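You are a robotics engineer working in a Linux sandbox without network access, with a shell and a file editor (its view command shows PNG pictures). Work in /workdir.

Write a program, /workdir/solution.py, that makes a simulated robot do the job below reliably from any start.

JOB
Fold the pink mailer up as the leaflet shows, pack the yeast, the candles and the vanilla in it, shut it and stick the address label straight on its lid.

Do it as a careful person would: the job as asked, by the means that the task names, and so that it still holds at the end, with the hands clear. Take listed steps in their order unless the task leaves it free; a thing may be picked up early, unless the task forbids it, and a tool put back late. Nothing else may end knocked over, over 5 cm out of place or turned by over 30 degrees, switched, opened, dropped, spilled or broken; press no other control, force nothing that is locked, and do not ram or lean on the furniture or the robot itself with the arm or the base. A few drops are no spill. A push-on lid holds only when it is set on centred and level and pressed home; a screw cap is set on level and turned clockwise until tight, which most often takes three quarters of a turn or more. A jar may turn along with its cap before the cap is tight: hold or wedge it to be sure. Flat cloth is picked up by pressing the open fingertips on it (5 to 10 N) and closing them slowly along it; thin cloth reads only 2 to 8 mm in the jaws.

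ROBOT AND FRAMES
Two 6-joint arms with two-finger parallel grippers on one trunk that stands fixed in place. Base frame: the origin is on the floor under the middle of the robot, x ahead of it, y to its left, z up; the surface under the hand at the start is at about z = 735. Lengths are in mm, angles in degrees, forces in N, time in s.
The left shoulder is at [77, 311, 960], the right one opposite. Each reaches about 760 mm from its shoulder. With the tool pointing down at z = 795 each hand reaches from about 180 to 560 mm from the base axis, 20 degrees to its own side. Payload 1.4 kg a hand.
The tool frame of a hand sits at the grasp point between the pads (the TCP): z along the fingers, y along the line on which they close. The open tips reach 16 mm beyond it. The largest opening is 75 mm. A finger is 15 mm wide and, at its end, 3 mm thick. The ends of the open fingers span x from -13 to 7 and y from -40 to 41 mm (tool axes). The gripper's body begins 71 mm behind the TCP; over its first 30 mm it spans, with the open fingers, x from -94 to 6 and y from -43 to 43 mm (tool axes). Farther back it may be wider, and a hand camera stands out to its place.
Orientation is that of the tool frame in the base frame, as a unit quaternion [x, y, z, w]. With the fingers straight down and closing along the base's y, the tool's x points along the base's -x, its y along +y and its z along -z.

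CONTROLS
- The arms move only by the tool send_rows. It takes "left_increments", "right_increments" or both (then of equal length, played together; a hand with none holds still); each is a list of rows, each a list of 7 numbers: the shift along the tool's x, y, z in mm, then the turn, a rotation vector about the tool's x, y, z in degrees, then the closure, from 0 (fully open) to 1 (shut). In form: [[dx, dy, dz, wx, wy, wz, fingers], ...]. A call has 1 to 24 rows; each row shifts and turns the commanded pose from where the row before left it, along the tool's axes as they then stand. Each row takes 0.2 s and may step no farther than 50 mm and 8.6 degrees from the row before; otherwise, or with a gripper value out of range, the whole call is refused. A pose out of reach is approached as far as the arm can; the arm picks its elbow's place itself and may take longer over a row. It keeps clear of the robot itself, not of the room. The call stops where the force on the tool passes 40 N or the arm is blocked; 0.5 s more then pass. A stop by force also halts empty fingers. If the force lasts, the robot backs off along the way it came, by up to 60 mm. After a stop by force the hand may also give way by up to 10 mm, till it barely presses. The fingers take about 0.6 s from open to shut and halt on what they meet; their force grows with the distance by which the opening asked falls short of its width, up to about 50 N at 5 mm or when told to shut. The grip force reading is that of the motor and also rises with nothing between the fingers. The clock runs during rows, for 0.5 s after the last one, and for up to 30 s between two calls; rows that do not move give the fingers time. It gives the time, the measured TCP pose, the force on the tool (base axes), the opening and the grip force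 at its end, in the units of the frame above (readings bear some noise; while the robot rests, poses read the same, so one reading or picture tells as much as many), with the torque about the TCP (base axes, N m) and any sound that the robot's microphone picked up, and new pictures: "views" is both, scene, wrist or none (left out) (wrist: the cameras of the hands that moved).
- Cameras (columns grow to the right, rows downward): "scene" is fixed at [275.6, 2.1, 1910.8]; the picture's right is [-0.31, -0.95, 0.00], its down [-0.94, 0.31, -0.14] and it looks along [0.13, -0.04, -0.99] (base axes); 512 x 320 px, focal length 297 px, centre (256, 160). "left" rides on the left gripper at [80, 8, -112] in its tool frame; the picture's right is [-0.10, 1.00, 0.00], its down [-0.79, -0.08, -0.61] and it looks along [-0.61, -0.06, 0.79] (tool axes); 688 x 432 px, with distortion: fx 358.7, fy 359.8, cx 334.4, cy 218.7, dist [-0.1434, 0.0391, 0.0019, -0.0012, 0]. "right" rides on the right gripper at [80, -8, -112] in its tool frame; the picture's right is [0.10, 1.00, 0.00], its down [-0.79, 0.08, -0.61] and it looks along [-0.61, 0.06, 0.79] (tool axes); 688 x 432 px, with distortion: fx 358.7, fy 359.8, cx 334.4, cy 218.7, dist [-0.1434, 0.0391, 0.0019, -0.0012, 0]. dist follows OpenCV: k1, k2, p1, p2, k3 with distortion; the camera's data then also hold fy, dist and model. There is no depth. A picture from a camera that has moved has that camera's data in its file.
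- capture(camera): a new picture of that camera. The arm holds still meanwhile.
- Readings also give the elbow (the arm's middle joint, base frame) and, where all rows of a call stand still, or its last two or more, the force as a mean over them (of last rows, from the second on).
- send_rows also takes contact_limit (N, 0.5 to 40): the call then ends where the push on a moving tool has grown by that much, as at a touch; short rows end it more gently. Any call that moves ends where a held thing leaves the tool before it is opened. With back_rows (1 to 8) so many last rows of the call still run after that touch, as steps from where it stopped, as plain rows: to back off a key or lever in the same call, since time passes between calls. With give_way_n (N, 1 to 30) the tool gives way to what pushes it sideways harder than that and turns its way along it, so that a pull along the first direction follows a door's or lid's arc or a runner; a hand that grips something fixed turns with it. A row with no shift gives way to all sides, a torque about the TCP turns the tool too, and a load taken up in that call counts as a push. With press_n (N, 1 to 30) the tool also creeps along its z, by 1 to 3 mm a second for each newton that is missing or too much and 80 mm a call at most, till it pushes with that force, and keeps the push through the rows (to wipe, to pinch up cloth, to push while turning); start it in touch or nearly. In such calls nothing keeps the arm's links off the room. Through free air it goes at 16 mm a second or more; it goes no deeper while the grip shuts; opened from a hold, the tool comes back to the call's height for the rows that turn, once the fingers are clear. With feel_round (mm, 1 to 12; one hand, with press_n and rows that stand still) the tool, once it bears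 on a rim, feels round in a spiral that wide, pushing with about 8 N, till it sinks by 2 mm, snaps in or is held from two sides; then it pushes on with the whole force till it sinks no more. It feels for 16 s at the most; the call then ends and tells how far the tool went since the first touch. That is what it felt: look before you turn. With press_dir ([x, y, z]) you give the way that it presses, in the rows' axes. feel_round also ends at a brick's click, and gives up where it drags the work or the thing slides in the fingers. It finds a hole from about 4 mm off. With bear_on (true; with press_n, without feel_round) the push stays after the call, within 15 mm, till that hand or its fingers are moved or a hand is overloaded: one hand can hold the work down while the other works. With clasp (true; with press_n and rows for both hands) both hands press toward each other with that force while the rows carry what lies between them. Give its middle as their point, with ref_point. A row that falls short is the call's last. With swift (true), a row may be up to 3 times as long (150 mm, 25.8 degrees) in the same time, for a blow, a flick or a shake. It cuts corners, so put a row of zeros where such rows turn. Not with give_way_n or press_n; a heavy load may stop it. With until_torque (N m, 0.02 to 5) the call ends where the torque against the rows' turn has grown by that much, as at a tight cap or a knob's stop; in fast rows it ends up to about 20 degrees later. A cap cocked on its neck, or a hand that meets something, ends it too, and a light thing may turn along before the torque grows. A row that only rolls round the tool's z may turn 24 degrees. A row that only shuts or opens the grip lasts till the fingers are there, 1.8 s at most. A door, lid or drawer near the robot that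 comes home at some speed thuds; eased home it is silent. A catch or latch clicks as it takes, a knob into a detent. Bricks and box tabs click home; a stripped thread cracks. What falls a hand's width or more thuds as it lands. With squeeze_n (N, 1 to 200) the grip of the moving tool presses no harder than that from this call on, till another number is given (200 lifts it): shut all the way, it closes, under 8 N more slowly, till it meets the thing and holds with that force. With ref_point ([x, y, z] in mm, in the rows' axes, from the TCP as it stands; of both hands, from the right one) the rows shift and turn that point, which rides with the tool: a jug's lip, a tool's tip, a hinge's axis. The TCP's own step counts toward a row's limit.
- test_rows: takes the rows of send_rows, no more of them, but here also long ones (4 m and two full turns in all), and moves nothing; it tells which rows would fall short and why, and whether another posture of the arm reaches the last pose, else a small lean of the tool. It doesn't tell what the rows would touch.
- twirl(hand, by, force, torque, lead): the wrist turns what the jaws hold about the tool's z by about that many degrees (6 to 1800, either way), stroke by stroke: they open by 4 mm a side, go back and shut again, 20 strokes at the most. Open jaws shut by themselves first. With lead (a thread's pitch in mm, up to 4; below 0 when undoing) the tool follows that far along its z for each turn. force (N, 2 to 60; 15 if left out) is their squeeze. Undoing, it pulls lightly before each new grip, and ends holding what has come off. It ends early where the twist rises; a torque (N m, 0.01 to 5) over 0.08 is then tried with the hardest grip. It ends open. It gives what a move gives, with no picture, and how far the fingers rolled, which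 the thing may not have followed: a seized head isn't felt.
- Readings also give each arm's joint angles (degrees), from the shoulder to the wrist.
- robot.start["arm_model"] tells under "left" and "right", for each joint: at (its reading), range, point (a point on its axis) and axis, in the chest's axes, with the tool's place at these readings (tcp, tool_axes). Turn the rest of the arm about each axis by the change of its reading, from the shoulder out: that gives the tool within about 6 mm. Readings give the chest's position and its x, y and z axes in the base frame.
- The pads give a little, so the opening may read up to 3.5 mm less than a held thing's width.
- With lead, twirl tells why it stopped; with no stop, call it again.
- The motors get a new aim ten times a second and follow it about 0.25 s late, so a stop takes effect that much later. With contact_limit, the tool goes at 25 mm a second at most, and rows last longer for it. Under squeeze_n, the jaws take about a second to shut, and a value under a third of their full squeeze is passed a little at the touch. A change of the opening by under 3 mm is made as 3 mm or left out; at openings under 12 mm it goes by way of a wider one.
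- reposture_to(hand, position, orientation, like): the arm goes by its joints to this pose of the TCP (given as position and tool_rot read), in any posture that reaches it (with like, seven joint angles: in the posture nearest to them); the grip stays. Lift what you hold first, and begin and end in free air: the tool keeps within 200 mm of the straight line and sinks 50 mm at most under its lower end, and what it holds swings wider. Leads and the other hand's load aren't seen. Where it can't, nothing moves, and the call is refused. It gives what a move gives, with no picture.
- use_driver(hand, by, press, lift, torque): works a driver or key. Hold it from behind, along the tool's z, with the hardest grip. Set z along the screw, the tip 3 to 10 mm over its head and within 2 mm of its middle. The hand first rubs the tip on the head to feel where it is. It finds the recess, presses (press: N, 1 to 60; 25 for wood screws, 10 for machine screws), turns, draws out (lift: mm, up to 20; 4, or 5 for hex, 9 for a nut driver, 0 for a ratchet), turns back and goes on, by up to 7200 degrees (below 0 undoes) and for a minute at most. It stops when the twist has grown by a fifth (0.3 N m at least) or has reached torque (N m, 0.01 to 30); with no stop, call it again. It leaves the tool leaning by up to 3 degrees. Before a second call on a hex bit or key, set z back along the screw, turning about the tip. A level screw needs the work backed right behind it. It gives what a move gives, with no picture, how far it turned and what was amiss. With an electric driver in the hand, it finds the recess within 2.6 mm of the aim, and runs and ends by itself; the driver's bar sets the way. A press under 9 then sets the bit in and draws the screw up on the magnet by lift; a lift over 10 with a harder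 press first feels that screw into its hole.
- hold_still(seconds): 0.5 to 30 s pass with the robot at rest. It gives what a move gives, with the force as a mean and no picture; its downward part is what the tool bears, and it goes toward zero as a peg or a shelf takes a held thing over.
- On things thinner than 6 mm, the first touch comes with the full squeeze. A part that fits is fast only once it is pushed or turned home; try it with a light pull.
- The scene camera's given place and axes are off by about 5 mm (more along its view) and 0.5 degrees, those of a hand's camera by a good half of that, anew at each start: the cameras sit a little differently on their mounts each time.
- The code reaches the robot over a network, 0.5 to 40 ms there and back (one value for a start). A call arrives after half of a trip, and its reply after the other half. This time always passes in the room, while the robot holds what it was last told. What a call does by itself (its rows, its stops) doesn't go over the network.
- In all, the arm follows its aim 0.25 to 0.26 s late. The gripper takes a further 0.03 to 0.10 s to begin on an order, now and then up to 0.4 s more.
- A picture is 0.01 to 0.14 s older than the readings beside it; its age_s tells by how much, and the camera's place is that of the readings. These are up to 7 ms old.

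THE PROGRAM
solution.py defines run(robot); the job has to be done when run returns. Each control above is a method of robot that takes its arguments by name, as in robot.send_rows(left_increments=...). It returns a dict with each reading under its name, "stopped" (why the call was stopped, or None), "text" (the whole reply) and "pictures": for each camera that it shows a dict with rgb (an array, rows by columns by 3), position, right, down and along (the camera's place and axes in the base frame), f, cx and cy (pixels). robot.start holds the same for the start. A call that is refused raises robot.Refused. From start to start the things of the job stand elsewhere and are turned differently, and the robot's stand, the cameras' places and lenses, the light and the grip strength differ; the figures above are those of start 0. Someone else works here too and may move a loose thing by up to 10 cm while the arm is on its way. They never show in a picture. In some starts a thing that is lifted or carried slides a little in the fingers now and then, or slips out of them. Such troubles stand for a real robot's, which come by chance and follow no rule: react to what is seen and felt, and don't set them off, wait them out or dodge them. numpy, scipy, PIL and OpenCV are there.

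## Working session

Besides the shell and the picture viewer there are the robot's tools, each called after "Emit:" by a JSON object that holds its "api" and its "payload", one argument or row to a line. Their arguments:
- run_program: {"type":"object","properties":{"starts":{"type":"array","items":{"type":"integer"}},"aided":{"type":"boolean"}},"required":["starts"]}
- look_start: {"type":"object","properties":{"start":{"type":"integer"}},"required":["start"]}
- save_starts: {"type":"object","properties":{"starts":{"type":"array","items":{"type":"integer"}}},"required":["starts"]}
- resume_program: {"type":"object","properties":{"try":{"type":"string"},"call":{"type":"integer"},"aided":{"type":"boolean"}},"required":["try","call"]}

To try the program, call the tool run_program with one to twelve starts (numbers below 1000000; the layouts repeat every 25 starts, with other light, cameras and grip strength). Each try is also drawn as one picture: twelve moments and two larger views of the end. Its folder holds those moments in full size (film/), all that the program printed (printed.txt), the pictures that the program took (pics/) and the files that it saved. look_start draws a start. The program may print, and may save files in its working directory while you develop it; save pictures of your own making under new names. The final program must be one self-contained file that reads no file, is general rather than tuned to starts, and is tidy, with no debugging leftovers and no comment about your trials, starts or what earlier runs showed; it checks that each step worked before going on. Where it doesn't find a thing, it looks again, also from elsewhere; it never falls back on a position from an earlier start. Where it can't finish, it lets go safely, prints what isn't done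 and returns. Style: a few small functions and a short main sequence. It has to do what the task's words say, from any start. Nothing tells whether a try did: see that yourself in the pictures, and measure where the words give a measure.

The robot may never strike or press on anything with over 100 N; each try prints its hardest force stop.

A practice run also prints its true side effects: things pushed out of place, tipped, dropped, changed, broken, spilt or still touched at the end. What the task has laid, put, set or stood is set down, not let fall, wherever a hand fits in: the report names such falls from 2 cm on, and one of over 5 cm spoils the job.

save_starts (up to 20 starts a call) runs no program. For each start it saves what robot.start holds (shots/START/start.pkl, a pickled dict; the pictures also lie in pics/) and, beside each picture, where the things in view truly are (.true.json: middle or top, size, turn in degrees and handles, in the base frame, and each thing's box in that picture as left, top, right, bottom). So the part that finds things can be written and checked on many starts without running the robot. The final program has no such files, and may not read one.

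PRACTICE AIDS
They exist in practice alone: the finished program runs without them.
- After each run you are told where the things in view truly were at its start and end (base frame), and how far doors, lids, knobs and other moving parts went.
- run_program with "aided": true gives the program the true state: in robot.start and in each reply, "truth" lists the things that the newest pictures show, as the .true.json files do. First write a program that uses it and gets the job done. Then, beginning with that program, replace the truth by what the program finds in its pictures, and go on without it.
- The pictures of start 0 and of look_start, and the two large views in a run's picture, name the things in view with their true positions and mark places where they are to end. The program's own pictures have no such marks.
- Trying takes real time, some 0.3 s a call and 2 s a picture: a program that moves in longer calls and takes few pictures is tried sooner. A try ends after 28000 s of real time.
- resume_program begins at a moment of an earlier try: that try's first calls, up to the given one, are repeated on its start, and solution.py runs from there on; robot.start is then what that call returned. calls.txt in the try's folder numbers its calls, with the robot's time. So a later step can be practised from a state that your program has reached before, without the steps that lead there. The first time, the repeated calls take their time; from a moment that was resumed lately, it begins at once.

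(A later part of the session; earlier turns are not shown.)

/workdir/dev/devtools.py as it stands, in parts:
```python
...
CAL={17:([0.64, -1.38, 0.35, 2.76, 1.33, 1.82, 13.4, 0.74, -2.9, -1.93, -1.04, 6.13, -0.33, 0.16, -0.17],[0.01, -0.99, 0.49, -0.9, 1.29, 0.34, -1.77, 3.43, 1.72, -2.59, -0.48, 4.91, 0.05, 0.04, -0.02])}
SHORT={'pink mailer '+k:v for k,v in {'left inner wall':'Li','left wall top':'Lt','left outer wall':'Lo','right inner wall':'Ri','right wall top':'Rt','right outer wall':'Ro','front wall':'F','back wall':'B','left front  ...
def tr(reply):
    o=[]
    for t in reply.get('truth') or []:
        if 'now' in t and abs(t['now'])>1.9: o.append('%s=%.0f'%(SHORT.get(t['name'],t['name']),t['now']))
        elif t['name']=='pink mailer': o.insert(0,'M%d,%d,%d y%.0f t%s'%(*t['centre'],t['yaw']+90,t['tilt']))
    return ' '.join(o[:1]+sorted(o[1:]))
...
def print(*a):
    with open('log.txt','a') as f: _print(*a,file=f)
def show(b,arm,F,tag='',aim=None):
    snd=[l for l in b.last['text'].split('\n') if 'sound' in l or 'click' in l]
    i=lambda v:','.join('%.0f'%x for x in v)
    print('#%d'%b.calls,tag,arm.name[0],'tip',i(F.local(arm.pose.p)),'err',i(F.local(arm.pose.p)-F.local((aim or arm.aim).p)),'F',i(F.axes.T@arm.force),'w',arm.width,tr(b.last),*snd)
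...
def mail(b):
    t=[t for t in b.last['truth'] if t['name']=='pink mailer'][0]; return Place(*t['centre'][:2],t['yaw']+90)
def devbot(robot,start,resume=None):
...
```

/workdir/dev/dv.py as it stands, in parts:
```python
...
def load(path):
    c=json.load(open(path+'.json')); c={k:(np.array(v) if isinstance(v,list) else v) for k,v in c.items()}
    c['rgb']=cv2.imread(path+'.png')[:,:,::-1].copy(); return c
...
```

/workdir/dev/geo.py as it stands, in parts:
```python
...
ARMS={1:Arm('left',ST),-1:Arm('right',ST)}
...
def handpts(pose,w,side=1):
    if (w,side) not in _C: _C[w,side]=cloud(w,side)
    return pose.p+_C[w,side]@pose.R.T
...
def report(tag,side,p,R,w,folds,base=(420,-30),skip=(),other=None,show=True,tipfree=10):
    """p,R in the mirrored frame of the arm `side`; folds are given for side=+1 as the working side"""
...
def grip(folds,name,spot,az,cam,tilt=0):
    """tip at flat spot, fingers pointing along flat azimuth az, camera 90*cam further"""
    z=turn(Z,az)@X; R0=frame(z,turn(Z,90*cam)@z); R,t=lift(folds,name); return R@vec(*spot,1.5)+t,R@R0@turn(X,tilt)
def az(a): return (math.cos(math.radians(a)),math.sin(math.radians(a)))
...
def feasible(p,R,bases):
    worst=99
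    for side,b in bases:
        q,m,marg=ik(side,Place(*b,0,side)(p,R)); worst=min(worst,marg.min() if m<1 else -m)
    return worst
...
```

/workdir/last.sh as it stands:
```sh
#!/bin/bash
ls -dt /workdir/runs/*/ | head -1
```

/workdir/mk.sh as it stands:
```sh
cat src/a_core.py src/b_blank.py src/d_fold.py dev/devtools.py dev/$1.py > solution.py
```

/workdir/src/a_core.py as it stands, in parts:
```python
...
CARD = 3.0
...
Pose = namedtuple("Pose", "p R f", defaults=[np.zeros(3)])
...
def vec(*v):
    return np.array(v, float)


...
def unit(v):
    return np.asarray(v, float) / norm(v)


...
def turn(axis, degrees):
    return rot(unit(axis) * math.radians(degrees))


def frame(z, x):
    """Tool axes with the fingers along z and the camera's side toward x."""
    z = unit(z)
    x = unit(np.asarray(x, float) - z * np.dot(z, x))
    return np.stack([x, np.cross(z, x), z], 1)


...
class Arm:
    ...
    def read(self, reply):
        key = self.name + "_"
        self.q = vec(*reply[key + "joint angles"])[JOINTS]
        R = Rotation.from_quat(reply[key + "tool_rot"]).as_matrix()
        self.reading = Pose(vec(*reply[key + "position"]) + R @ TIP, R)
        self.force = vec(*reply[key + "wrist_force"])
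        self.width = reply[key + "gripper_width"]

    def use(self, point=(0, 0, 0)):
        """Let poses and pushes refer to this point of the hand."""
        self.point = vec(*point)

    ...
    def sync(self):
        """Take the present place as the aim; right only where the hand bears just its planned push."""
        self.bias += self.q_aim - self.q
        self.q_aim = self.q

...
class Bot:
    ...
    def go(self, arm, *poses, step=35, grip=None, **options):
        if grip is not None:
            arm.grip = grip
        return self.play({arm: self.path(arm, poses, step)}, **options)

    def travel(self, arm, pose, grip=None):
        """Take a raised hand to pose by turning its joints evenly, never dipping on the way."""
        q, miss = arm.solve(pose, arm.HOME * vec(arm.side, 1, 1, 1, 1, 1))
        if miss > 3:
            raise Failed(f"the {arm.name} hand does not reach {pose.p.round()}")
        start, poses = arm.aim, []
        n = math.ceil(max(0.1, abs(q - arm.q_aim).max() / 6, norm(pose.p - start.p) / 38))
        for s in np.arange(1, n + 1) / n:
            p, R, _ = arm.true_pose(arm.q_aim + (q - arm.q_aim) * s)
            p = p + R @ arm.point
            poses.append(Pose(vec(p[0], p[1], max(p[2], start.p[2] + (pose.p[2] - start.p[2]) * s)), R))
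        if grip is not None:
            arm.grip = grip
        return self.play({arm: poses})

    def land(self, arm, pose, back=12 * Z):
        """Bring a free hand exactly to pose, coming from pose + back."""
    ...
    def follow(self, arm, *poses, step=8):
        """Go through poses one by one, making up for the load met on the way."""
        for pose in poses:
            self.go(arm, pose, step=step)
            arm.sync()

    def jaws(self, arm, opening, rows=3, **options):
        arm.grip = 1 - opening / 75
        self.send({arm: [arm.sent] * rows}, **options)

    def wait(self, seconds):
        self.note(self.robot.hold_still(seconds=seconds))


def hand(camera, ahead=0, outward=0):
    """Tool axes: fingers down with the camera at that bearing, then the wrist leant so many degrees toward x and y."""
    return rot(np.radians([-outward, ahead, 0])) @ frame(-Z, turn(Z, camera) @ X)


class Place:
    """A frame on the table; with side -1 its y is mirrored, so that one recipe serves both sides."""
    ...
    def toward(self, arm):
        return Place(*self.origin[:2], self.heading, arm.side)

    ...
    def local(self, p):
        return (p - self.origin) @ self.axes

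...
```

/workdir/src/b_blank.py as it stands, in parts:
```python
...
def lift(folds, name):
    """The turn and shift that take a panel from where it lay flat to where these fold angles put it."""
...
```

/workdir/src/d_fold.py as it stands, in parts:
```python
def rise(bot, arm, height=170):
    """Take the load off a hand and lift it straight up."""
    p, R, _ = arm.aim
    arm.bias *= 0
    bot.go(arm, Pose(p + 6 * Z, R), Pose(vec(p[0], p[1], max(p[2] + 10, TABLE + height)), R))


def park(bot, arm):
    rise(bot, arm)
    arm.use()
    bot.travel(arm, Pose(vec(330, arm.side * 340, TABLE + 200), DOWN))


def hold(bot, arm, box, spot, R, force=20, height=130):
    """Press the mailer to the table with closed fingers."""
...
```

```bash
cd /workdir; tail -3 runs/058_start17/calls.txt; ls runs | tail -3; python3 -c "
import pickle
s=pickle.load(open('runs/058_start17/state.pkl','rb')); k=max(s); print(k,s[k][2])
for t in s[k][3]: print({a:b for a,b in t.items() if a not in('box','boxes')})
" | cut -c1-330
```

```text
277 503.7 s send_rows
278 505.2 s send_rows
279 506.6 s send_rows
056_start17
057_start17
058_start17
506.6 278
{'name': 'pink mailer', 'centre': [427.0, -34.0, 736.0], 'size': [196.0, 123.0, 3.0], 'yaw': -88.0, 'tilt': 0, 'foot_top_z': [735.0, 738.0]}
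{'name': 'yeast', 'centre': [511.0, 185.0, 745.0], 'size': [50.0, 75.0, 20.0], 'yaw': 140.0, 'tilt': 0, 'foot_top_z': [735.0, 755.0]}
{'name': 'pink mailer inside', 'top': [431.0, -34.0, 738.0], 'size': [152.0, 96.0], 'yaw': -88.0}
{'name': 'candles', 'centre': [479.0, 285.0, 744.0], 'size': [42.0, 85.0, 18.0], 'yaw': 82.0, 'tilt': 0, 'foot_top_z': [735.0, 753.0]}
{'name': 'vanilla', 'centre': [474.0, 392.0, 744.0], 'size': [46.0, 66.0, 18.0], 'yaw': 102.0, 'tilt': 0, 'foot_top_z': [735.0, 753.0]}
{'name': 'address label', 'centre': [432.0, -404.0, 810.0], 'size': [60.0, 85.0, 0.0], 'yaw': -98.0, 'tilt': 1, 'foot_top_z': [809.0, 811.0]}
{'name': 'pink mailer left wall top', 'centre': [424.0, 62.0, 805.0], 'moves': 'turns', 'axis': [1.0, 0.03, 0.0], 'pivot': [424.0, 65.0, 805.0], 'now': 91.1, 'shut_open': [90.0, 0.0]}
{'name': 'pink mailer right lid wing', 'centre': [493.0, -144.0, 866.0], 'handles': [[494.0, -171.0, 878.0]], 'moves': 'turns', 'axis': [-0.02, 0.0, -1.0], 'pivot': [492.0, -119.0, 864.0], 'now': -0.0, 'shut_open': [90.0, 0.0]}
{'name': 'pink mailer right wall top', 'centre': [430.0, -129.0, 805.0], 'moves': 'turns', 'axis': [-1.0, -0.03, 0.0], 'pivot': [430.0, -132.0, 805.0], 'now': 91.6, 'shut_open': [90.0, 0.0]}
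{'name': 'pink mailer left lid wing', 'centre': [487.0, 81.0, 866.0], 'handles': [[487.0, 107.0, 878.0]], 'moves': 'turns', 'axis': [0.02, 0.0, 1.0], 'pivot': [487.0, 55.0, 864.0], 'now': -1.4, 'shut_open': [90.0, 0.0]}
{'name': 'pink mailer left front ear', 'centre': [390.0, 60.0, 770.0], 'handles': [[411.0, 61.0, 766.0]], 'moves': 'turns', 'axis': [0.01, 0.0, -1.0], 'pivot': [362.0, 59.0, 772.0], 'now': 89.5, 'shut_open': [90.0, 0.0]}
{'name': 'pink mailer right front ear', 'centre': [395.0, -130.0, 770.0], 'handles': [[417.0, -129.0, 766.0]], 'moves': 'turns', 'axis': [-0.01, 0.0, 1.0], 'pivot': [368.0, -130.0, 772.0], 'now': 89.5, 'shut_open': [90.0, 0.0]}
{'name': 'pink mailer left outer wall', 'centre': [424.0, 65.0, 771.0], 'moves': 'turns', 'axis': [1.0, 0.03, 0.0], 'pivot': [424.0, 65.0, 736.0], 'now': 89.6, 'shut_open': [90.0, 0.0]}
{'name': 'pink mailer lid', 'centre': [490.0, -32.0, 865.0], 'moves': 'turns', 'axis': [0.03, -1.0, 0.0], 'pivot': [488.0, -32.0, 805.0], 'now': -1.3, 'shut_open': [90.0, 0.0]}
{'name': 'pink mailer tuck flap', 'centre': [492.0, -32.0, 956.0], 'handles': [[492.0, -32.0, 979.0]], 'moves': 'turns', 'axis': [0.03, -1.0, 0.0], 'pivot': [491.0, -32.0, 925.0], 'now': 0.0, 'shut_open': [90.0, 0.0]}
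{'name': 'pink mailer right inner wall', 'centre': [430.0, -125.0, 771.0], 'handles': [[430.0, -125.0, 745.0]], 'moves': 'turns', 'axis': [-1.0, -0.03, 0.0], 'pivot': [430.0, -126.0, 805.0], 'now': 87.8, 'shut_open': [90.0, 0.0]}
```

View /workdir/runs/058_start17/film.png

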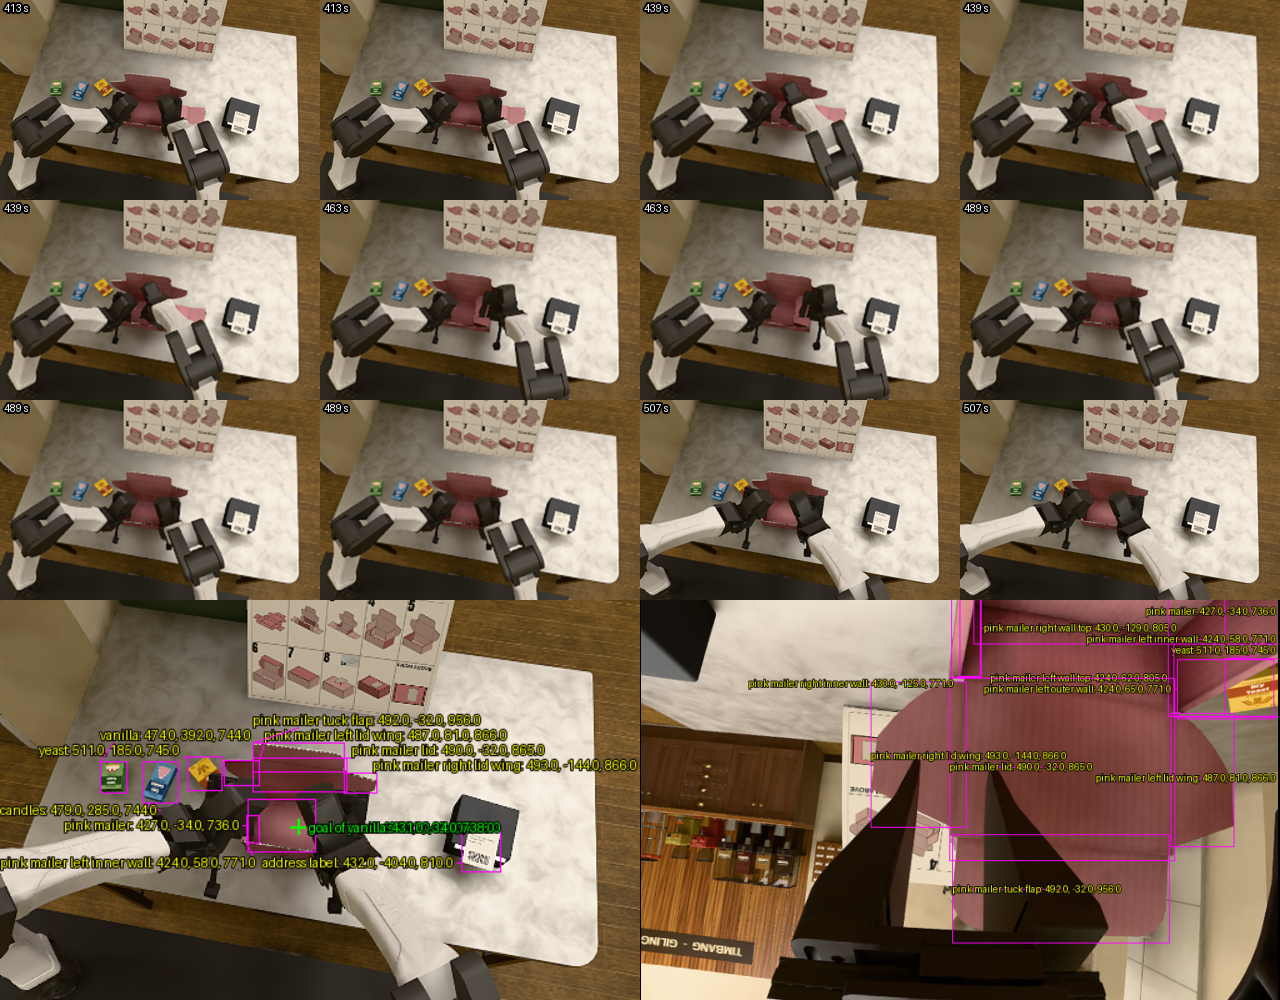

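```bash
cd /workdir && cat > tmp/g1.py <<'E'
exec(open('/workdir/dev/geo.py').read())
print(ARMS[1].limits.T)
B=[(1,(400,-30)),(-1,(400,-30)),(1,(425,-30)),(-1,(425,-30))]
print('wing pinch: rows bearing; cols outward 40 50 60 70 80')
for p in((100,135,115),(40,55,115)):
  for ahead in(0,-15):
    for be in(90,270):
        print(p,ahead,be,[int(feasible(vec(*p),turn(Z,0)@hand(be,ahead,o),B)) for o in(30,40,50,60,70,80)])
BOX={'front':90,'back':90}
for s in(1,-1): BOX.update({('outer',s):90,('top',s):90,('inner',s):90,('front ear',s):90,('back ear',s):90})
print('flap grip: az(outward lean in plane), cam, lid; cols flap 0 30 60 90 110 130 150')
for a in(0,25,45,60,75,90):
  for cam in(1,-1):
    for lid in(0,-25):
        o=[]
        for f in(0,30,60,90,110,130,150):
            p,R=grip({**BOX,'lid':lid*min(1,f/90),'flap':f},'flap',(290,60),180+a,cam); o.append(int(feasible(p,R,B)))
        print(a,cam,lid,o)
E
python3 tmp/g1.py
```

```text
[[-148.  -88.    2.  -88.    2. -118.]
 [ 173.  118.  175.   88.  178.  118.]]
wing pinch: rows bearing; cols outward 40 50 60 70 80
(100, 135, 115) 0 90 [25, 28, 29, 27, 17, -2]
(100, 135, 115) 0 270 [18, 20, 22, 24, 17, 4]
(100, 135, 115) -15 90 [44, 43, 39, 29, 18, 8]
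(100, 135, 115) -15 270 [13, 14, 13, 10, 3, -67]
(40, 55, 115) 0 90 [39, 46, 39, 29, 19, 9]
(40, 55, 115) 0 270 [4, 5, 4, -4, -32, -98]
(40, 55, 115) -15 90 [57, 57, 46, 35, 25, 17]
(40, 55, 115) -15 270 [-11, -13, -21, -39, -72, -129]
flap grip: az(outward lean in plane), cam, lid; cols flap 0 30 60 90 110 130 150
0 1 0 [-103, -31, -12, -128, -482, -643, -632]
0 1 -25 [-103, -24, -18, 7, -10, -385, -564]
0 -1 0 [-84, 33, 41, -29, -387, -540, -498]
0 -1 -25 [-84, 14, 56, 42, 13, -226, -597]
25 1 0 [5, 5, 12, -150, -444, -612, -522]
25 1 -25 [5, 5, 9, 16, -29, -341, -597]
25 -1 0 [-27, 53, 30, -116, -448, -557, -513]
25 -1 -25 [-27, 43, 49, 33, -17, -360, -593]
45 1 0 [7, 8, 16, -80, -316, -488, -622]
45 1 -25 [7, 8, 12, 19, 3, -182, -409]
45 -1 0 [21, 47, 23, -161, -401, -573, -524]
45 -1 -25 [21, 47, 44, 29, -41, -349, -570]
60 1 0 [4, 8, 16, -30, -169, -313, -459]
60 1 -25 [4, 7, 12, 19, 9, -91, -208]
60 -1 0 [29, 35, 24, -129, -375, -580, -501]
60 -1 -25 [29, 33, 37, 31, -28, -272, -489]
75 1 0 [-47, -8, 13, 4, -81, -164, -242]
75 1 -25 [-47, -17, 7, 15, 15, -30, -107]
75 -1 0 [13, 17, 20, -73, -257, -397, -486]
75 -1 -25 [13, 16, 18, 19, -2, -142, -236]
90 1 0 [-232, -125, -18, -6, -6, -6, -6]
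90 1 -25 [-232, -154, -77, -8, -8, -8, -8]
90 -1 0 [-6, -4, -2, -24, -46, -115, -192]
90 -1 -25 [-6, -5, -4, -4, -4, -11, -56]
```

```bash
cd /workdir && cat > tmp/g2.py <<'E'
exec(open('/workdir/dev/geo.py').read())
BOX={'front':90,'back':90}
for s in(1,-1): BOX.update({('outer',s):90,('top',s):90,('inner',s):90,('front ear',s):90,('back ear',s):90})
for base in((392,-30),(425,-30)):
  for y,w,t in((50,58,-14),(-54,50,14),(-4,54,0)):
    R=turn(X,-t)@hand(180,-35,0)
    for z in(15,60,110):
        p=vec(3,y,15)+(z-15)*vec(0,np.tan(np.radians(t)),1)
        report('pack %d %d'%(y,z),1,p,R,w,BOX,base,tipfree=0)
print('holder')
for R in((90,0,25),(90,-10,30),(90,0,35)):
    report(str(R),1,(-30,5,3),hand(*R),0,{**BOX,'flap':105,('wing',1):95},(400,-30),skip=['base'])
H=handpts(Pose(vec(-30,5,3),hand(90,-8,30)),0)*[1,-1,1]
print('flap grip')
for a,cam,spot in((60,1,(288,62)),(70,1,(288,62)),(60,-1,(288,62)),(70,-1,(288,62))):
    for f in(0,40,80,100,120,130):
        F={**BOX,'lid':-25*min(1,f/100),'flap':f}
        p,R=grip(F,'flap',spot,180+a,cam); report('%d %d %d'%(a,cam,f),1,p,R,3,F,(400,-30),skip=['flap'],other=H)
E
python3 tmp/g2.py
```

```text
pack 50 15 miss 0 q [ 50  43  98  22 125  41] marg 53@4 wrist [292 -35 970] inner+:0 top+:1 base:2
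pack 50 60 miss 0 q [ 51  39  93  32 125  42] marg 52@4 wrist [ 292  -46 1015] lid:13 flap:16 inner+:19
pack 50 110 miss 0 q [ 52  37  85  43 125  43] marg 44@3 wrist [ 292  -59 1065] flap:13 lid:19 wing-:42
pack -54 15 miss 0 q [ 52  44 101   2 109  51] marg 67@5 wrist [292 -29 970] top-:0 inner-:0 base:3
pack -54 60 miss 0 q [ 51  36 102   8 109  50] marg 68@5 wrist [ 292  -18 1015] lid:13 flap:17 inner-:19
pack -54 110 miss 0 q [ 50  29 101  16 108  49] marg 69@5 wrist [ 292   -5 1065] flap:13 lid:20 wing-:49
pack -4 15 miss 0 q [ 51  43  99  13 117  46] marg 61@4 wrist [292 -34 977] base:10 table:13 lid:13
pack -4 60 miss 0 q [ 51  37  97  21 117  46] marg 61@4 wrist [ 292  -34 1022] lid:13 flap:22 wing-:33
pack -4 110 miss 0 q [ 51  32  92  31 117  46] marg 57@3 wrist [ 292  -34 1072] flap:13 lid:30 wing-:46
pack 50 15 miss 0 q [ 47  47  92  23 124  37] marg 54@4 wrist [325 -35 970] inner+:0 top+:1 base:2
pack 50 60 miss 0 q [ 48  43  87  33 124  38] marg 53@4 wrist [ 325  -46 1015] lid:13 flap:16 inner+:19
pack 50 110 miss 0 q [ 49  41  78  44 124  40] marg 44@3 wrist [ 325  -59 1065] flap:13 lid:19 wing-:42
pack -54 15 miss 0 q [ 49  47  94   4 107  48] marg 70@5 wrist [325 -29 970] top-:0 inner-:0 base:3
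pack -54 60 miss 0 q [ 48  40  95  10 107  47] marg 71@4 wrist [ 325  -18 1015] lid:13 flap:17 inner-:19
pack -54 110 miss 0 q [ 47  33  94  17 106  46] marg 70@3 wrist [ 325   -5 1065] flap:13 lid:20 wing-:49
pack -4 15 miss 0 q [ 48  46  92  15 115  42] marg 62@4 wrist [325 -34 977] base:10 table:13 lid:13
pack -4 60 miss 0 q [ 48  41  90  23 115  42] marg 62@4 wrist [ 325  -34 1022] lid:13 flap:22 wing-:33
pack -4 110 miss 0 q [ 48  37  85  32 115  42] marg 56@3 wrist [ 325  -34 1072] flap:13 lid:30 wing-:46
holder
(90, 0, 25) miss 0 q [ 43  43  98  20  72 -44] marg 68@3 wrist [370  37 979] front:0 flap:3 table:9
(90, -10, 30) miss 0 q [ 45  38 113   0  76 -42] marg 62@2 wrist [327  57 970] front:0 table:8 top+:21
(90, 0, 35) miss 0 q [ 40  40 107   7  64 -45] marg 61@4 wrist [370  78 965] front:0 flap:3 wing+:7
flap grip
60 1 0 miss 0 q [ 12  30  97  32  32 113] marg 4@5 wrist [ 462  267 1046] wing+:24 lid:28 other:111
60 1 40 miss 0 q [ 13  24 115  -6  38 109] marg 9@5 wrist [ 421  267 1027] wing+:22 lid:27 other:107
60 1 80 miss 0 q [ 14  29 127 -45  42 100] marg 17@5 wrist [395 267 977] wing+:7 lid:26 other:95
60 1 100 miss 0 q [ 13  36 128 -65  43  95] marg 22@5 wrist [393 267 944] wing+:3 lid:24 top+:86
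60 1 120 miss 20 q [ 14  47 127 -85  44  88] marg 3@3 wrist [389 267 901] wing+:0 lid:18 top+:59
60 1 130 miss 72 q [ 13  52 126 -85  43  85] marg 3@3 wrist [393 267 880] wing+:0 lid:14 top+:48
70 1 0 miss 20 q [ 11  32 104  15  23 115] marg 3@5 wrist [ 462  278 1004] wing+:8 lid:21 top+:103
70 1 40 miss 0 q [ 12  30 115 -16  27 112] marg 5@5 wrist [442 278 991] wing+:8 lid:20 outer+:95
70 1 80 miss 0 q [ 12  36 120 -48  31 102] marg 16@5 wrist [432 278 956] wing+:0 lid:20 outer+:92
70 1 100 miss 0 q [ 12  42 120 -63  31  96] marg 22@5 wrist [433 278 933] wing+:0 lid:18 top+:84
70 1 120 miss 0 q [ 12  49 119 -83  32  88] marg 5@3 wrist [431 278 905] wing+:0 lid:12 top+:63
70 1 130 miss 29 q [ 12  53 118 -85  31  84] marg 3@3 wrist [433 278 891] wing+:0 lid:10 top+:54
60 -1 0 miss 0 q [ 18  26  86  39  34 -56] marg 32@4 wrist [ 462  221 1125] lid:41 wing+:50 other:113
60 -1 40 miss 0 q [ 22  11 116  -1  44 -63] marg 42@4 wrist [ 381  221 1096] lid:40 wing+:48 other:107
60 -1 80 miss 0 q [ 24  14 138 -45  52 -75] marg 36@2 wrist [ 326  221 1017] lid:40 wing+:44 other:90
60 -1 100 miss 0 q [ 25  26 143 -71  54 -82] marg 17@3 wrist [316 221 964] lid:38 wing+:41 other:69
60 -1 120 miss 105 q [ 25  44 145 -85  55 -93] marg 3@3 wrist [310 221 894] lid:31 other:34 wing+:34
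60 -1 130 miss 213 q [ 25  52 150 -85  54 -98] marg 3@3 wrist [316 221 860] top+:18 outer+:20 inner+:21
70 -1 0 miss 0 q [ 16  24  95  23  25 -51] marg 22@4 wrist [ 462  246 1090] lid:40 wing+:49 other:112
70 -1 40 miss 0 q [ 18  14 119 -12  32 -61] marg 30@4 wrist [ 398  246 1066] lid:39 wing+:46 other:107
70 -1 80 miss 0 q [ 20  19 136 -51  38 -74] marg 36@4 wrist [357 246 999] lid:38 wing+:42 other:93
70 -1 100 miss 0 q [ 20  29 139 -72  40 -82] marg 16@3 wrist [350 246 955] lid:36 wing+:39 other:76
70 -1 120 miss 72 q [ 20  45 140 -85  40 -93] marg 3@3 wrist [345 246 897] lid:29 wing+:29 top+:47
70 -1 130 miss 143 q [ 20  52 141 -85  39 -98] marg 3@3 wrist [350 246 869] wing+:17 top+:22 outer+:24
```

```bash
cd /workdir && cat > src/e_pack.py <<'E'


def take(bot, arm, carton, R, spot, width):
    """Grip a carton gently across its short side and lift it a little."""
    at = vec(spot, 0, 7)
    arm.use()
    bot.travel(arm, carton(at + 90 * Z, R), grip=1 - min(75, width + 20) / 75)
    bot.land(arm, carton(at, R), 30 * Z)
    bot.jaws(arm, 0, rows=6, squeeze_n=8)
    bot.go(arm, carton(at + 12 * Z, R), step=6)
    return abs(arm.width - width) < 6


def put(bot, arm, pose, back):
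    """Set down what the hand holds, coming from pose + back, and leave the same way."""
    bot.go(arm, Pose(pose.p + back, pose.R))
    arm.sync()
    bot.go(arm, Pose(pose.p + 10 * unit(back), pose.R), step=20)
    arm.sync()
    bot.go(arm, pose, step=4)
    show(bot, arm, Place(0, 0, 0), 'put')
    bot.jaws(arm, arm.width + 7, squeeze_n=200)
    bot.go(arm, Pose(pose.p + 20 * unit(back), pose.R), step=8)
    bot.go(arm, Pose(pose.p + back, pose.R))


def stow(bot, arm, box, y, width, tilt):
    """Put the carton in the hand into the box, leaning away from the side wall by tilt degrees."""
    lean = turn(X, tilt)
    edge = vec(0, np.sign(tilt) * width / 2, 0)
    pose = box(vec(3, y, CARD) - edge + lean @ (edge + 7 * Z), lean @ hand(180, -35, 0))
    back = box.axes @ lean @ Z * 100
    rise(bot, arm, 110)
    bot.travel(arm, Pose(pose.p + back, pose.R))
    put(bot, arm, pose, back)
E
cat > src/f_lid.py <<'E'


UPRIGHT = {"back": 90}


def bend_flap(bot, arm, box):
    """Grip the tuck flap by its corner and turn it forward while the lid leans back."""
    side = box.toward(arm)

    def at(flap, lid, out=0, pull=0):
        R, t = lift({**UPRIGHT, "lid": lid, "flap": flap}, "flap")
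        along = turn(Z, 245) @ X
        return side(R @ (vec(286, 58, CARD / 2) - out * along) + t, R @ frame(along, -X), pull * turn(Y, -lid) @ X)

    arm.use()
    bot.travel(arm, at(0, 0, 70), grip=0.2)
    bot.go(arm, at(0, 0), step=20)
    arm.sync()
    bot.jaws(arm, 0, rows=6, squeeze_n=25)
    show(bot, arm, side, 'gripped')
    for flap in (30, 60, 85, 100, 110):
        bot.follow(arm, at(flap, -0.29 * flap, pull=3))
        show(bot, arm, side, 'flap %d' % flap)
    bot.wait(3)
    bot.go(arm, at(62, -8), step=8)
    bot.jaws(arm, 30, squeeze_n=200)
    bot.go(arm, at(62, -8, 60), step=15)
    show(bot, arm, side, 'flap left')


def pinch_flap(bot, arm, box):
    """Press the bent flap down with one finger, and squeeze it flat against the lid."""
    side = box.toward(arm)
    R, t = lift({**UPRIGHT, "lid": -7}, "lid")
    tool = turn(Y, 7) @ hand(90, -10, 25)

    def at(down, ahead=17, push=0):
        return side(R @ vec(248 - down, 20, ahead) + t, tool, push * vec(0.4, 0, -1))

    arm.use()
    bot.travel(arm, at(-60), grip=1 - 52 / 75)
    for down, push in ((-30, 0), (-15, 1), (-5, 4), (5, 5), (15, 5), (25, 5), (35, 4), (45, 3)):
        bot.follow(arm, at(down, push=push))
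        show(bot, arm, side, 'down %d' % down)
    bot.go(arm, at(45, 3), step=3, grip=1, squeeze_n=25)
    bot.jaws(arm, 0)
    show(bot, arm, side, 'pinched')
    bot.wait(12)
    show(bot, arm, side, 'pinched')
    bot.go(arm, at(45, 25), step=4, grip=0, squeeze_n=200)
    bot.go(arm, at(-30, 25), step=12)
    show(bot, arm, side, 'flap left')
E
sed -i 's#src/d_fold.py#src/d_fold.py src/e_pack.py src/f_lid.py#' mk.sh; cat mk.sh
sed -i "s/'lid flap':'flap'/'tuck flap':'flap'/" dev/devtools.py
cat >> dev/devtools.py <<'E'
def thing(b,n): return [t for t in b.last['truth'] if t['name']==n][0]
def inbox(b):
    M=mail(b); print('box',M.origin,M.heading,*['%s %s y%.0f t%s'%(t['name'],M.local(vec(*t['centre'])),(t['yaw']-M.heading)%180,t['tilt']) for t in b.last['truth'] if t['name'] in('yeast','candles','vanilla')])
E
cat > dev/e17.py <<'E'
def run(robot):
    b=devbot(robot,17,resume='058_start17'); L,R=b.arms
    T={n:thing(b,n) for n in('yeast','candles','vanilla')}; M=mail(b)
    park(b,R)
    for n,y,w,tilt,spot in(('yeast',50,50,23,-6),('candles',-54,42,-23,-5),('vanilla',-4,46,0,-15)):
        t=T[n]; C=Place(*t['centre'][:2],t['yaw']%180-90)
        print(take(b,L,C,hand(180,-35,0),spot,w),L.width)
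        stow(b,L,M,y,w,tilt); inbox(b); M=mail(b)
    rise(b,L,260); b.travel(L,Pose(vec(400,300,980),hand(120,-20,20)))
    hold(b,R,M,(-26,0),hand(90,-5,20),height=110); show(b,R,M,'hold')
    bend_flap(b,L,mail(b))
    pinch_flap(b,L,mail(b)); b.wait(3); show(b,L,M,'end'); inbox(b)
E
sh mk.sh e17; python3 dev/dry.py 058_start17 278
cat > tmp/g2.py <<'E'
exec(open('/workdir/dev/geo.py').read())
BOX={'front':90,'back':90}
for s in(1,-1): BOX.update({('outer',s):90,('top',s):90,('inner',s):90,('front ear',s):90,('back ear',s):90})
for y,w,tilt in((50,50,23),(-54,42,-23)):
    lean = turn(X, tilt); edge = vec(0, np.sign(tilt) * w / 2, 0)
    report('pack',1,vec(3, y, CARD) - edge + lean @ (edge + 7 * Z), lean @ hand(180, -35, 0),w+7,BOX,tipfree=0,skip=['base'])
for x in(-26,-22,-15):
  for R in((90,-5,20),(90,0,20),(90,5,20),(110,0,20),(135,0,10)):
    report(str((x,R)),1,(x,0,3),hand(*R),0,{**BOX,'flap':105,('wing',1):95,('wing',-1):95},(400,-30),skip=['base'])
E
python3 tmp/g2.py
```

```text
cat src/a_core.py src/b_blank.py src/d_fold.py src/e_pack.py src/f_lid.py dev/devtools.py dev/$1.py > solution.py
pack miss 0 q [ 50  53  81  36 130  39] marg 47@4 wrist [320 -73 963] table:5 front:5 lid:13
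pack miss 0 q [ 46  43 105  -9 101  50] marg 68@5 wrist [320   9 962] table:5 front:5 inner-:13
(-26, (90, -5, 20)) miss 0 q [ 46  44  96  21  80 -42] marg 67@3 wrist [352  10 983] front:1 table:8 flap:11
(-26, (90, 0, 20)) miss 0 q [ 45  47  90  27  76 -44] marg 60@3 wrist [374  11 984] flap:1 front:2 table:8
(-26, (90, 5, 20)) miss 0 q [ 43  50  84  35  72 -45] marg 53@3 wrist [396  10 983] flap:0 front:5 wing+:7
(-26, (110, 0, 20)) miss 0 q [ 43  49  87  30  75 -25] marg 58@3 wrist [390  13 983] flap:0 front:5 table:8
(-26, (135, 0, 10)) miss 0 q [44 56 72 44 83 -1] marg 43@3 wrist [407 -19 985] lid:0 flap:0 wing-:3
(-22, (90, -5, 20)) miss 0 q [ 46  45  95  21  80 -43] marg 66@3 wrist [356  10 983] front:0 flap:8 table:8
(-22, (90, 0, 20)) miss 0 q [ 44  47  89  28  76 -44] marg 59@3 wrist [378  11 984] flap:0 front:4 table:8
(-22, (90, 5, 20)) miss 0 q [ 43  50  83  35  72 -45] marg 52@3 wrist [400  10 983] flap:0 wing+:3 front:4
(-22, (110, 0, 20)) miss 0 q [ 43  49  86  30  75 -25] marg 57@3 wrist [394  13 983] flap:0 front:7 table:8
(-22, (135, 0, 10)) miss 0 q [43 57 70 45 83 -1] marg 43@3 wrist [411 -19 985] flap:0 lid:0 wing-:3
(-15, (90, -5, 20)) miss 0 q [ 45  46  93  22  80 -43] marg 65@3 wrist [363  10 983] flap:1 front:3 table:8
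(-15, (90, 0, 20)) miss 0 q [ 44  48  87  29  76 -44] marg 58@3 wrist [385  11 984] flap:0 front:1 wing+:5
(-15, (90, 5, 20)) miss 0 q [ 42  52  81  36  72 -46] marg 51@3 wrist [407  10 983] flap:0 wing+:0 front:8
(-15, (110, 0, 20)) miss 0 q [ 42  50  84  31  75 -26] marg 56@3 wrist [401  13 983] flap:0 lid:1 front:6
(-15, (135, 0, 10)) miss 0 q [43 58 68 46 83 -2] marg 41@3 wrist [418 -19 985] back:0 lid:0 flap:0Traceback (most recent call last):
  File "/workdir/dev/dry.py", line 25, in <module>
    G['run'](f); print('dry ok, t=%.0f calls %d'%(f.t,G['BOT'][0].calls))
    ~~~~~~~~^^^
  File "solution.py", line 710, in run
    pinch_flap(b,L,mail(b)); b.wait(3); show(b,L,M,'end'); inbox(b)
    ~~~~~~~~~~^^^^^^^^^^^^^
  File "solution.py", line 631, in pinch_flap
    bot.travel(arm, at(-60), grip=1 - 52 / 75)
    ~~~~~~~~~~^^^^^^^^^^^^^^^^^^^^^^^^^^^^^^^^
  File "solution.py", line 243, in travel
    raise Failed(f"the {arm.name} hand does not reach {pose.p.round()}")
Failed: the left hand does not reach [494. -12. 984.]
```

```bash
cd /workdir && python3 - <<'E'
s=open('src/f_lid.py').read()
s=s.replace('hand(90, -10, 25)','hand(90, -12, 42)').replace('vec(248 - down, 20, ahead)','vec(248 - down, 44, ahead)')
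s=s.replace('''def bend_flap(''','''def clamp(bot, arm, box):
    """Hold the box down by its front wall."""
    side, R, at = box.toward(arm), hand(90, 0, 30), vec(-61.5, 30, 44)
    arm.use()
    bot.travel(arm, side(at + 80 * Z, R), grip=0.4)
    bot.land(arm, side(at, R), 35 * Z)
    bot.jaws(arm, 0, rows=5, squeeze_n=40)
    bot.go(arm, side(at, R, -16 * Z), step=5)
    show(bot, arm, side, 'clamped')


def bend_flap(''')
open('src/f_lid.py','w').write(s)
s=open('dev/e17.py').read()
s=s.replace("hold(b,R,M,(-26,0),hand(90,-5,20),height=110); show(b,R,M,'hold')","clamp(b,R,M)").replace("46,0,-15","46,0,-3")
open('dev/e17.py','w').write(s)
E
sh mk.sh e17; python3 dev/dry.py 058_start17 278;python3 dev/dry.py 058_start17 278 392 -30 0; sh mk.sh e17
```

```text
dry ok, t=626 calls 349Traceback (most recent call last):
  File "/workdir/dev/dry.py", line 25, in <module>
    G['run'](f); print('dry ok, t=%.0f calls %d'%(f.t,G['BOT'][0].calls))
    ~~~~~~~~^^^
  File "solution.py", line 712, in run
    T={n:thing(b,n) for n in('yeast','candles','vanilla')}; M=mail(b)
         ~~~~~^^^^^
  File "solution.py", line 707, in thing
    def thing(b,n): return [t for t in b.last['truth'] if t['name']==n][0]
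                           ~~~~~~~~~~~~~~~~~~~~~~~~~~~~~~~~~~~~~~~~~~~~^^^
IndexError: list index out of range
```

Emit:
{"api": "resume_program", "payload": {
  "try": "058_start17",
  "call": 279,
  "aided": true
}}

```text
start 17: the program crashed; ended at 557 s after 32 calls; force stops 0; side effects: mo vanilla is still touched; picture: runs/059_start17/film.png
truly, at the start (base frame, mm): pink mailer middle [386.0, -38.0, 736.0], turned -91.0 degrees; yeast middle [507.0, 184.0, 745.0], turned 140.0 degrees; pink mailer inside top [390.0, -38.0, 738.0], turned -91.0 degrees; candles middle [479.0, 285.0, 744.0], turned 82.0 degrees; vanilla middle [474.0, 392.0, 744.0], turned 102.0 degrees; address label middle [432.0, -404.0, 810.0], turned -98.0 degrees; pink mailer left inner wall middle [389.0, 170.0, 736.0], turned to 0.0 degrees (shut 90.0, open 0.0); pink mailer left wall top middle [388.0, 133.0, 736.0], turned to 0.0 degrees (shut 90.0, open 0.0); pink mailer left outer wall middle [388.0, 95.0, 736.0], turned to 0.0 degrees (shut 90.0, open 0.0); pink mailer left front ear middle [293.0, 86.0, 736.0], turned to -0.0 degrees (shut 90.0, open 0.0); pink mailer left back ear middle [482.0, 83.0, 736.0], turned to 0.0 degrees (shut 90.0, open 0.0); label feeder middle [472.0, -409.0, 772.0], turned -98.0 degrees; pink mailer left lid wing middle [578.0, 72.0, 736.0], turned to 0.0 degrees (shut 90.0, open 0.0); pink mailer front wall middle [290.0, -37.0, 736.0], turned to 0.0 degrees (shut 90.0, open 0.0); pink mailer back wall middle [482.0, -40.0, 736.0], turned to -0.0 degrees (shut 90.0, open 0.0); pink mailer right inner wall middle [383.0, -246.0, 736.0], turned to 0.0 degrees (shut 90.0, open 0.0)
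truly, at the end (base frame, mm): pink mailer middle [454.0, -23.0, 736.0], turned -106.0 degrees; yeast middle [449.0, 4.0, 748.0], turned 100.0 degrees; pink mailer inside top [458.0, -24.0, 738.0], turned -106.0 degrees; candles middle [435.0, -69.0, 747.0], turned 67.0 degrees; vanilla middle [460.0, 415.0, 744.0], turned 101.0 degrees; address label middle [432.0, -404.0, 810.0], turned -98.0 degrees; label feeder middle [472.0, -409.0, 772.0], turned -98.0 degrees; pink mailer right lid wing middle [484.0, -149.0, 866.0], turned to -0.0 degrees (shut 90.0, open 0.0); pink mailer right wall top middle [428.0, -114.0, 805.0], turned to 91.6 degrees (shut 90.0, open 0.0); pink mailer right outer wall middle [427.0, -117.0, 771.0], turned to 89.6 degrees (shut 90.0, open 0.0); pink mailer left front ear middle [448.0, 78.0, 770.0], turned to 89.5 degrees (shut 90.0, open 0.0); pink mailer left outer wall middle [482.0, 72.0, 771.0], turned to 89.6 degrees (shut 90.0, open 0.0); pink mailer left wall top middle [481.0, 69.0, 805.0], turned to 90.9 degrees (shut 90.0, open 0.0); pink mailer left inner wall middle [480.0, 65.0, 771.0], turned to 88.5 degrees (shut 90.0, open 0.0); pink mailer left back ear middle [514.0, 59.0, 770.0], turned to 89.5 degrees (shut 90.0, open 0.0); pink mailer left lid wing middle [547.0, 68.0, 866.0], turned to -1.3 degrees (shut 90.0, open 0.0)
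truly, parts that move: pink mailer left inner wall turns from 90 (shut) to 0 (open) degrees: 0 at the start, 0 to 88.5 on the way, 88.5 at the end; pink mailer left wall top turns from 90 (shut) to 0 (open) degrees: 0 at the start, 0 to 92.3 on the way, 90.9 at the end; pink mailer left outer wall turns from 90 (shut) to 0 (open) degrees: 0 at the start, 0 to 90.3 on the way, 89.6 at the end; pink mailer left front ear turns from 90 (shut) to 0 (open) degrees: -0 at the start, -0 to 90 on the way, 89.5 at the end; pink mailer left back ear turns from 90 (shut) to 0 (open) degrees: 0 at the start, 0 to 89.5 on the way, 89.5 at the end; pink mailer left lid wing turns from 90 (shut) to 0 (open) degrees: 0 at the start, -1.5 to 0 on the way, -1.3 at the end; pink mailer front wall turns from 90 (shut) to 0 (open) degrees: 0 at the start, 0 to 89.7 on the way, 89.4 at the end; pink mailer back wall turns from 90 (shut) to 0 (open) degrees: -0 at the start, -0 to 91.1 on the way, 89.7 at the end
Traceback (most recent call last):
  File "solution.py", line 716, in run
    print(take(b,L,C,hand(180,-35,0),spot,w),L.width)
          ~~~~^^^^^^^^^^^^^^^^^^^^^^^^^^^^^^
  File "solution.py", line 563, in take
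    bot.land(arm, carton(at, R), 30 * Z)
    ~~~~~~~~^^^^^^^^^^^^^^^^^^^^^^^^^^^^
  File "solution.py", line 260, in land
    raise Failed(f"the {arm.name} hand came down on something")
<run_path>.Failed: the left hand came down on something
```

```bash
cd /workdir && sed -i 's/t%s.%(\*t\[.centre.\]/&/' dev/devtools.py; cat $(./last.sh)/log.txt | sed -E 's/ (e[LR][FB]|[LR][oti])=(8[6-9]|9[0-4])//g'; tail -3 $(./last.sh)/printed.txt
```

```text
resume 506.6 506.6
True 49.1
#291 put l tip 431,8,25 err 2,-3,6 F -0,-1,2 w 49.1 M443,-16,736 y-26 t0 B=90 F=90
box [444. -18. 735.] -24.0 yeast [-12.4  22.9  13. ] y117 t0 candles [-91.3 291.    9. ] y106 t0 vanilla [-139.4  386.8    9. ] y126 t0
True 41.0
#305 put l tip 429,-65,20 err 2,-0,2 F -0,0,0 w 41.0 M457,-25,736 y-16 t0 B=90 F=89
box [454. -23. 735.] -16.0 yeast [-12.2  24.6  13. ] y116 t0 candles [ -5.6 -49.5  12. ] y83 t0 vanilla [-95.2 404.4   9. ] y118 t0
  File "solution.py", line 260, in land
    raise Failed(f"the {arm.name} hand came down on something")
<run_path>.Failed: the left hand came down on something
```

View /workdir/runs/059_start17/film.png

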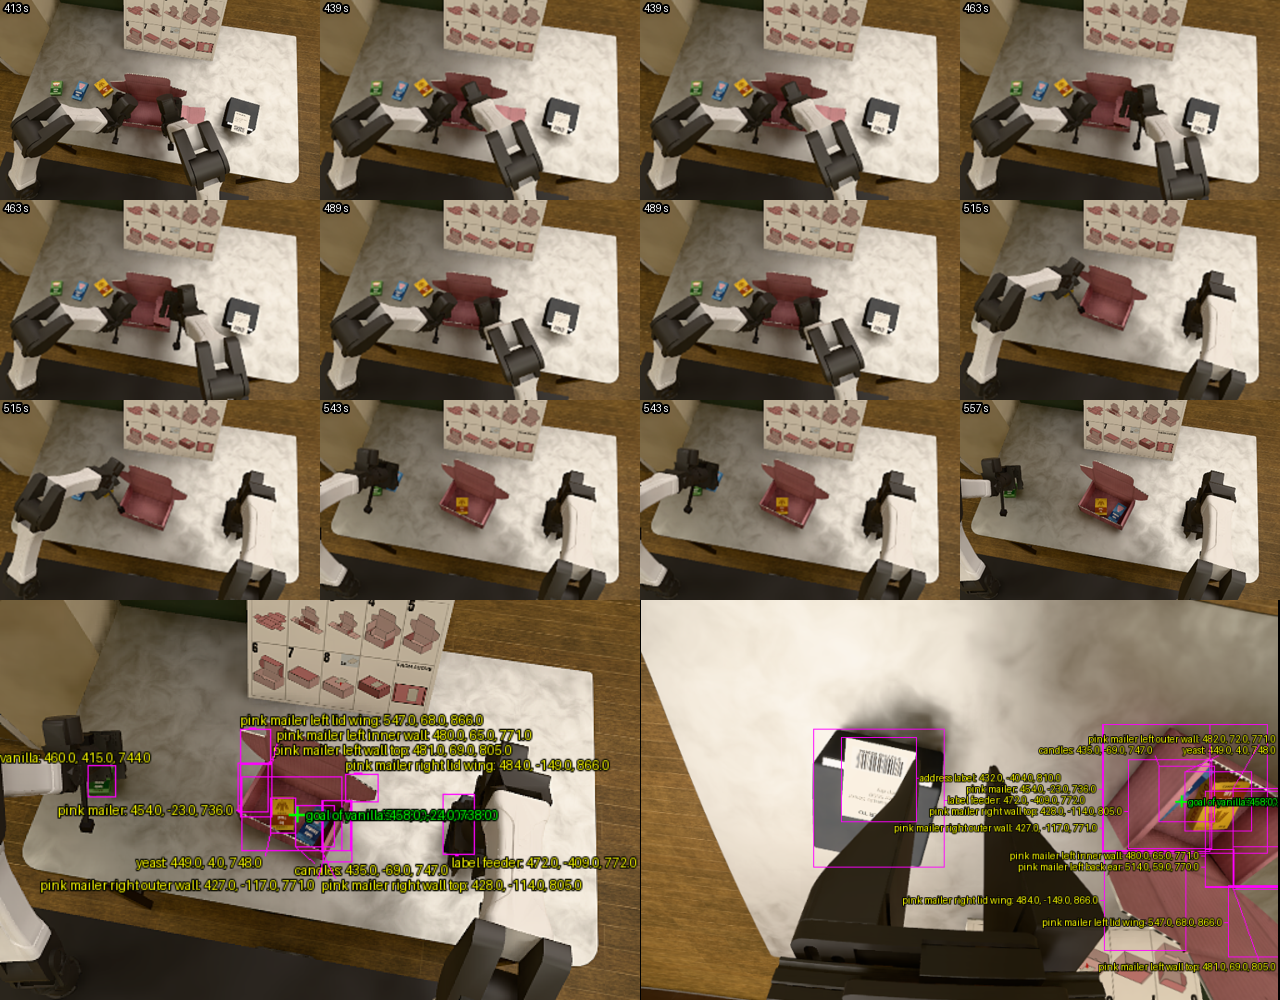

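```bash
cd /workdir && cat > dev/hist.py <<'E'
"""python3 dev/hist.py RUN FROM TO : truth history"""
import sys,pickle,numpy as np
exec(open('/workdir/dev/devtools.py').read().split('_print=print')[0])
s=pickle.load(open('/workdir/runs/%s/state.pkl'%sys.argv[1],'rb')); last={}
for k in sorted(s):
    if int(sys.argv[2])<=s[k][2]<=int(sys.argv[3]):
        o=[]
        for t in s[k][3] or []:
            if t['name'] in('pink mailer','yeast','candles','vanilla','address label'):
                v=(*map(int,t['centre']),int(t['yaw']),t['tilt'])
                if last.get(t['name'])!=v: o.append('%s%s'%(t['name'][:3],v))
                last[t['name']]=v
        if o: print(s[k][2],k,*o)
E
python3 dev/hist.py 059_start17 278 400
```

```text
278 506.6 pin(427, -34, 736, -88, 0) yea(511, 185, 745, 140, 0) can(479, 285, 744, 82, 0) van(474, 392, 744, 102, 0) add(432, -404, 810, -98, 1)
281 512.2 pin(444, -22, 736, -101, 0)
282 513.4 pin(445, -22, 736, -101, 0)
283 514.4 pin(445, -22, 737, -101, 0)
285 518.6 yea(512, 184, 745, 140, 0)
286 519.5 yea(513, 185, 747, 140, 1)
287 520.9 pin(445, -22, 736, -101, 0) yea(511, 189, 829, 140, 3)
288 523.9 pin(458, -29, 736, -112, 0) yea(436, -26, 836, 92, 24)
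290 526.2 pin(444, -17, 736, -116, 0) yea(440, 6, 757, 92, 24)
291 527.4 pin(443, -16, 736, -116, 0) yea(441, 8, 756, 92, 22)
292 528.8 pin(442, -15, 736, -116, 0) yea(441, 11, 748, 92, 0)
293 529.9 yea(440, 12, 748, 91, 0)
294 531.1 pin(444, -18, 736, -114, 0) yea(442, 8, 748, 93, 0)
295 534.2 pin(460, -26, 736, -106, 0) yea(454, 0, 748, 100, 0)
299 540.5 can(479, 284, 744, 82, 0)
300 541.6 can(478, 284, 755, 83, 1)
301 543.0 can(482, 282, 841, 83, 2)
302 545.4 can(446, -29, 841, 67, 23)
304 547.8 can(441, -64, 771, 67, 23)
305 549.2 pin(457, -25, 736, -106, 0) yea(451, 2, 748, 101, 0) can(439, -64, 760, 67, 23)
306 550.3 pin(457, -24, 736, -106, 0) yea(452, 2, 748, 101, 0) can(438, -70, 747, 68, 0)
307 551.5 pin(454, -23, 736, -106, 0) yea(449, 4, 748, 100, 0) can(435, -69, 747, 67, 0)
310 557.1 van(460, 415, 744, 101, 0)
```

```bash
cd /workdir
python3 - <<'E'
s=open('src/a_core.py').read()
s=s.replace('''        start, poses = arm.aim, []
''','''        start, poses = arm.aim, []
        arm.bias *= 0
''')
open('src/a_core.py','w').write(s)
s=open('dev/devtools.py').read()
s=s.replace("        if 'now' in t and abs(t['now'])>1.9:","        if 'now' in t and abs(t['now'])>1.9 and not(QUIET and 86<t['now']<94 and ('wall' in t['name'] or 'ear' in t['name'])):").replace("def tr(reply):","QUIET=[]\ndef tr(reply):")
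open('dev/devtools.py','w').write(s)
E
cat > dev/e17.py <<'E'
def run(robot):
    b=devbot(robot,17,resume='058_start17'); L,R=b.arms; QUIET.append(1)
    M=mail(b)
    b.travel(L,Pose(vec(380,220,980),hand(150,-30,20)))
    clamp(b,R,M)
    bend_flap(b,L,mail(b))
    pinch_flap(b,L,mail(b)); b.wait(3); show(b,L,M,'end')
E
sh mk.sh e17; python3 dev/dry.py 058_start17 278
```

```text
dry ok, t=568 calls 310
```

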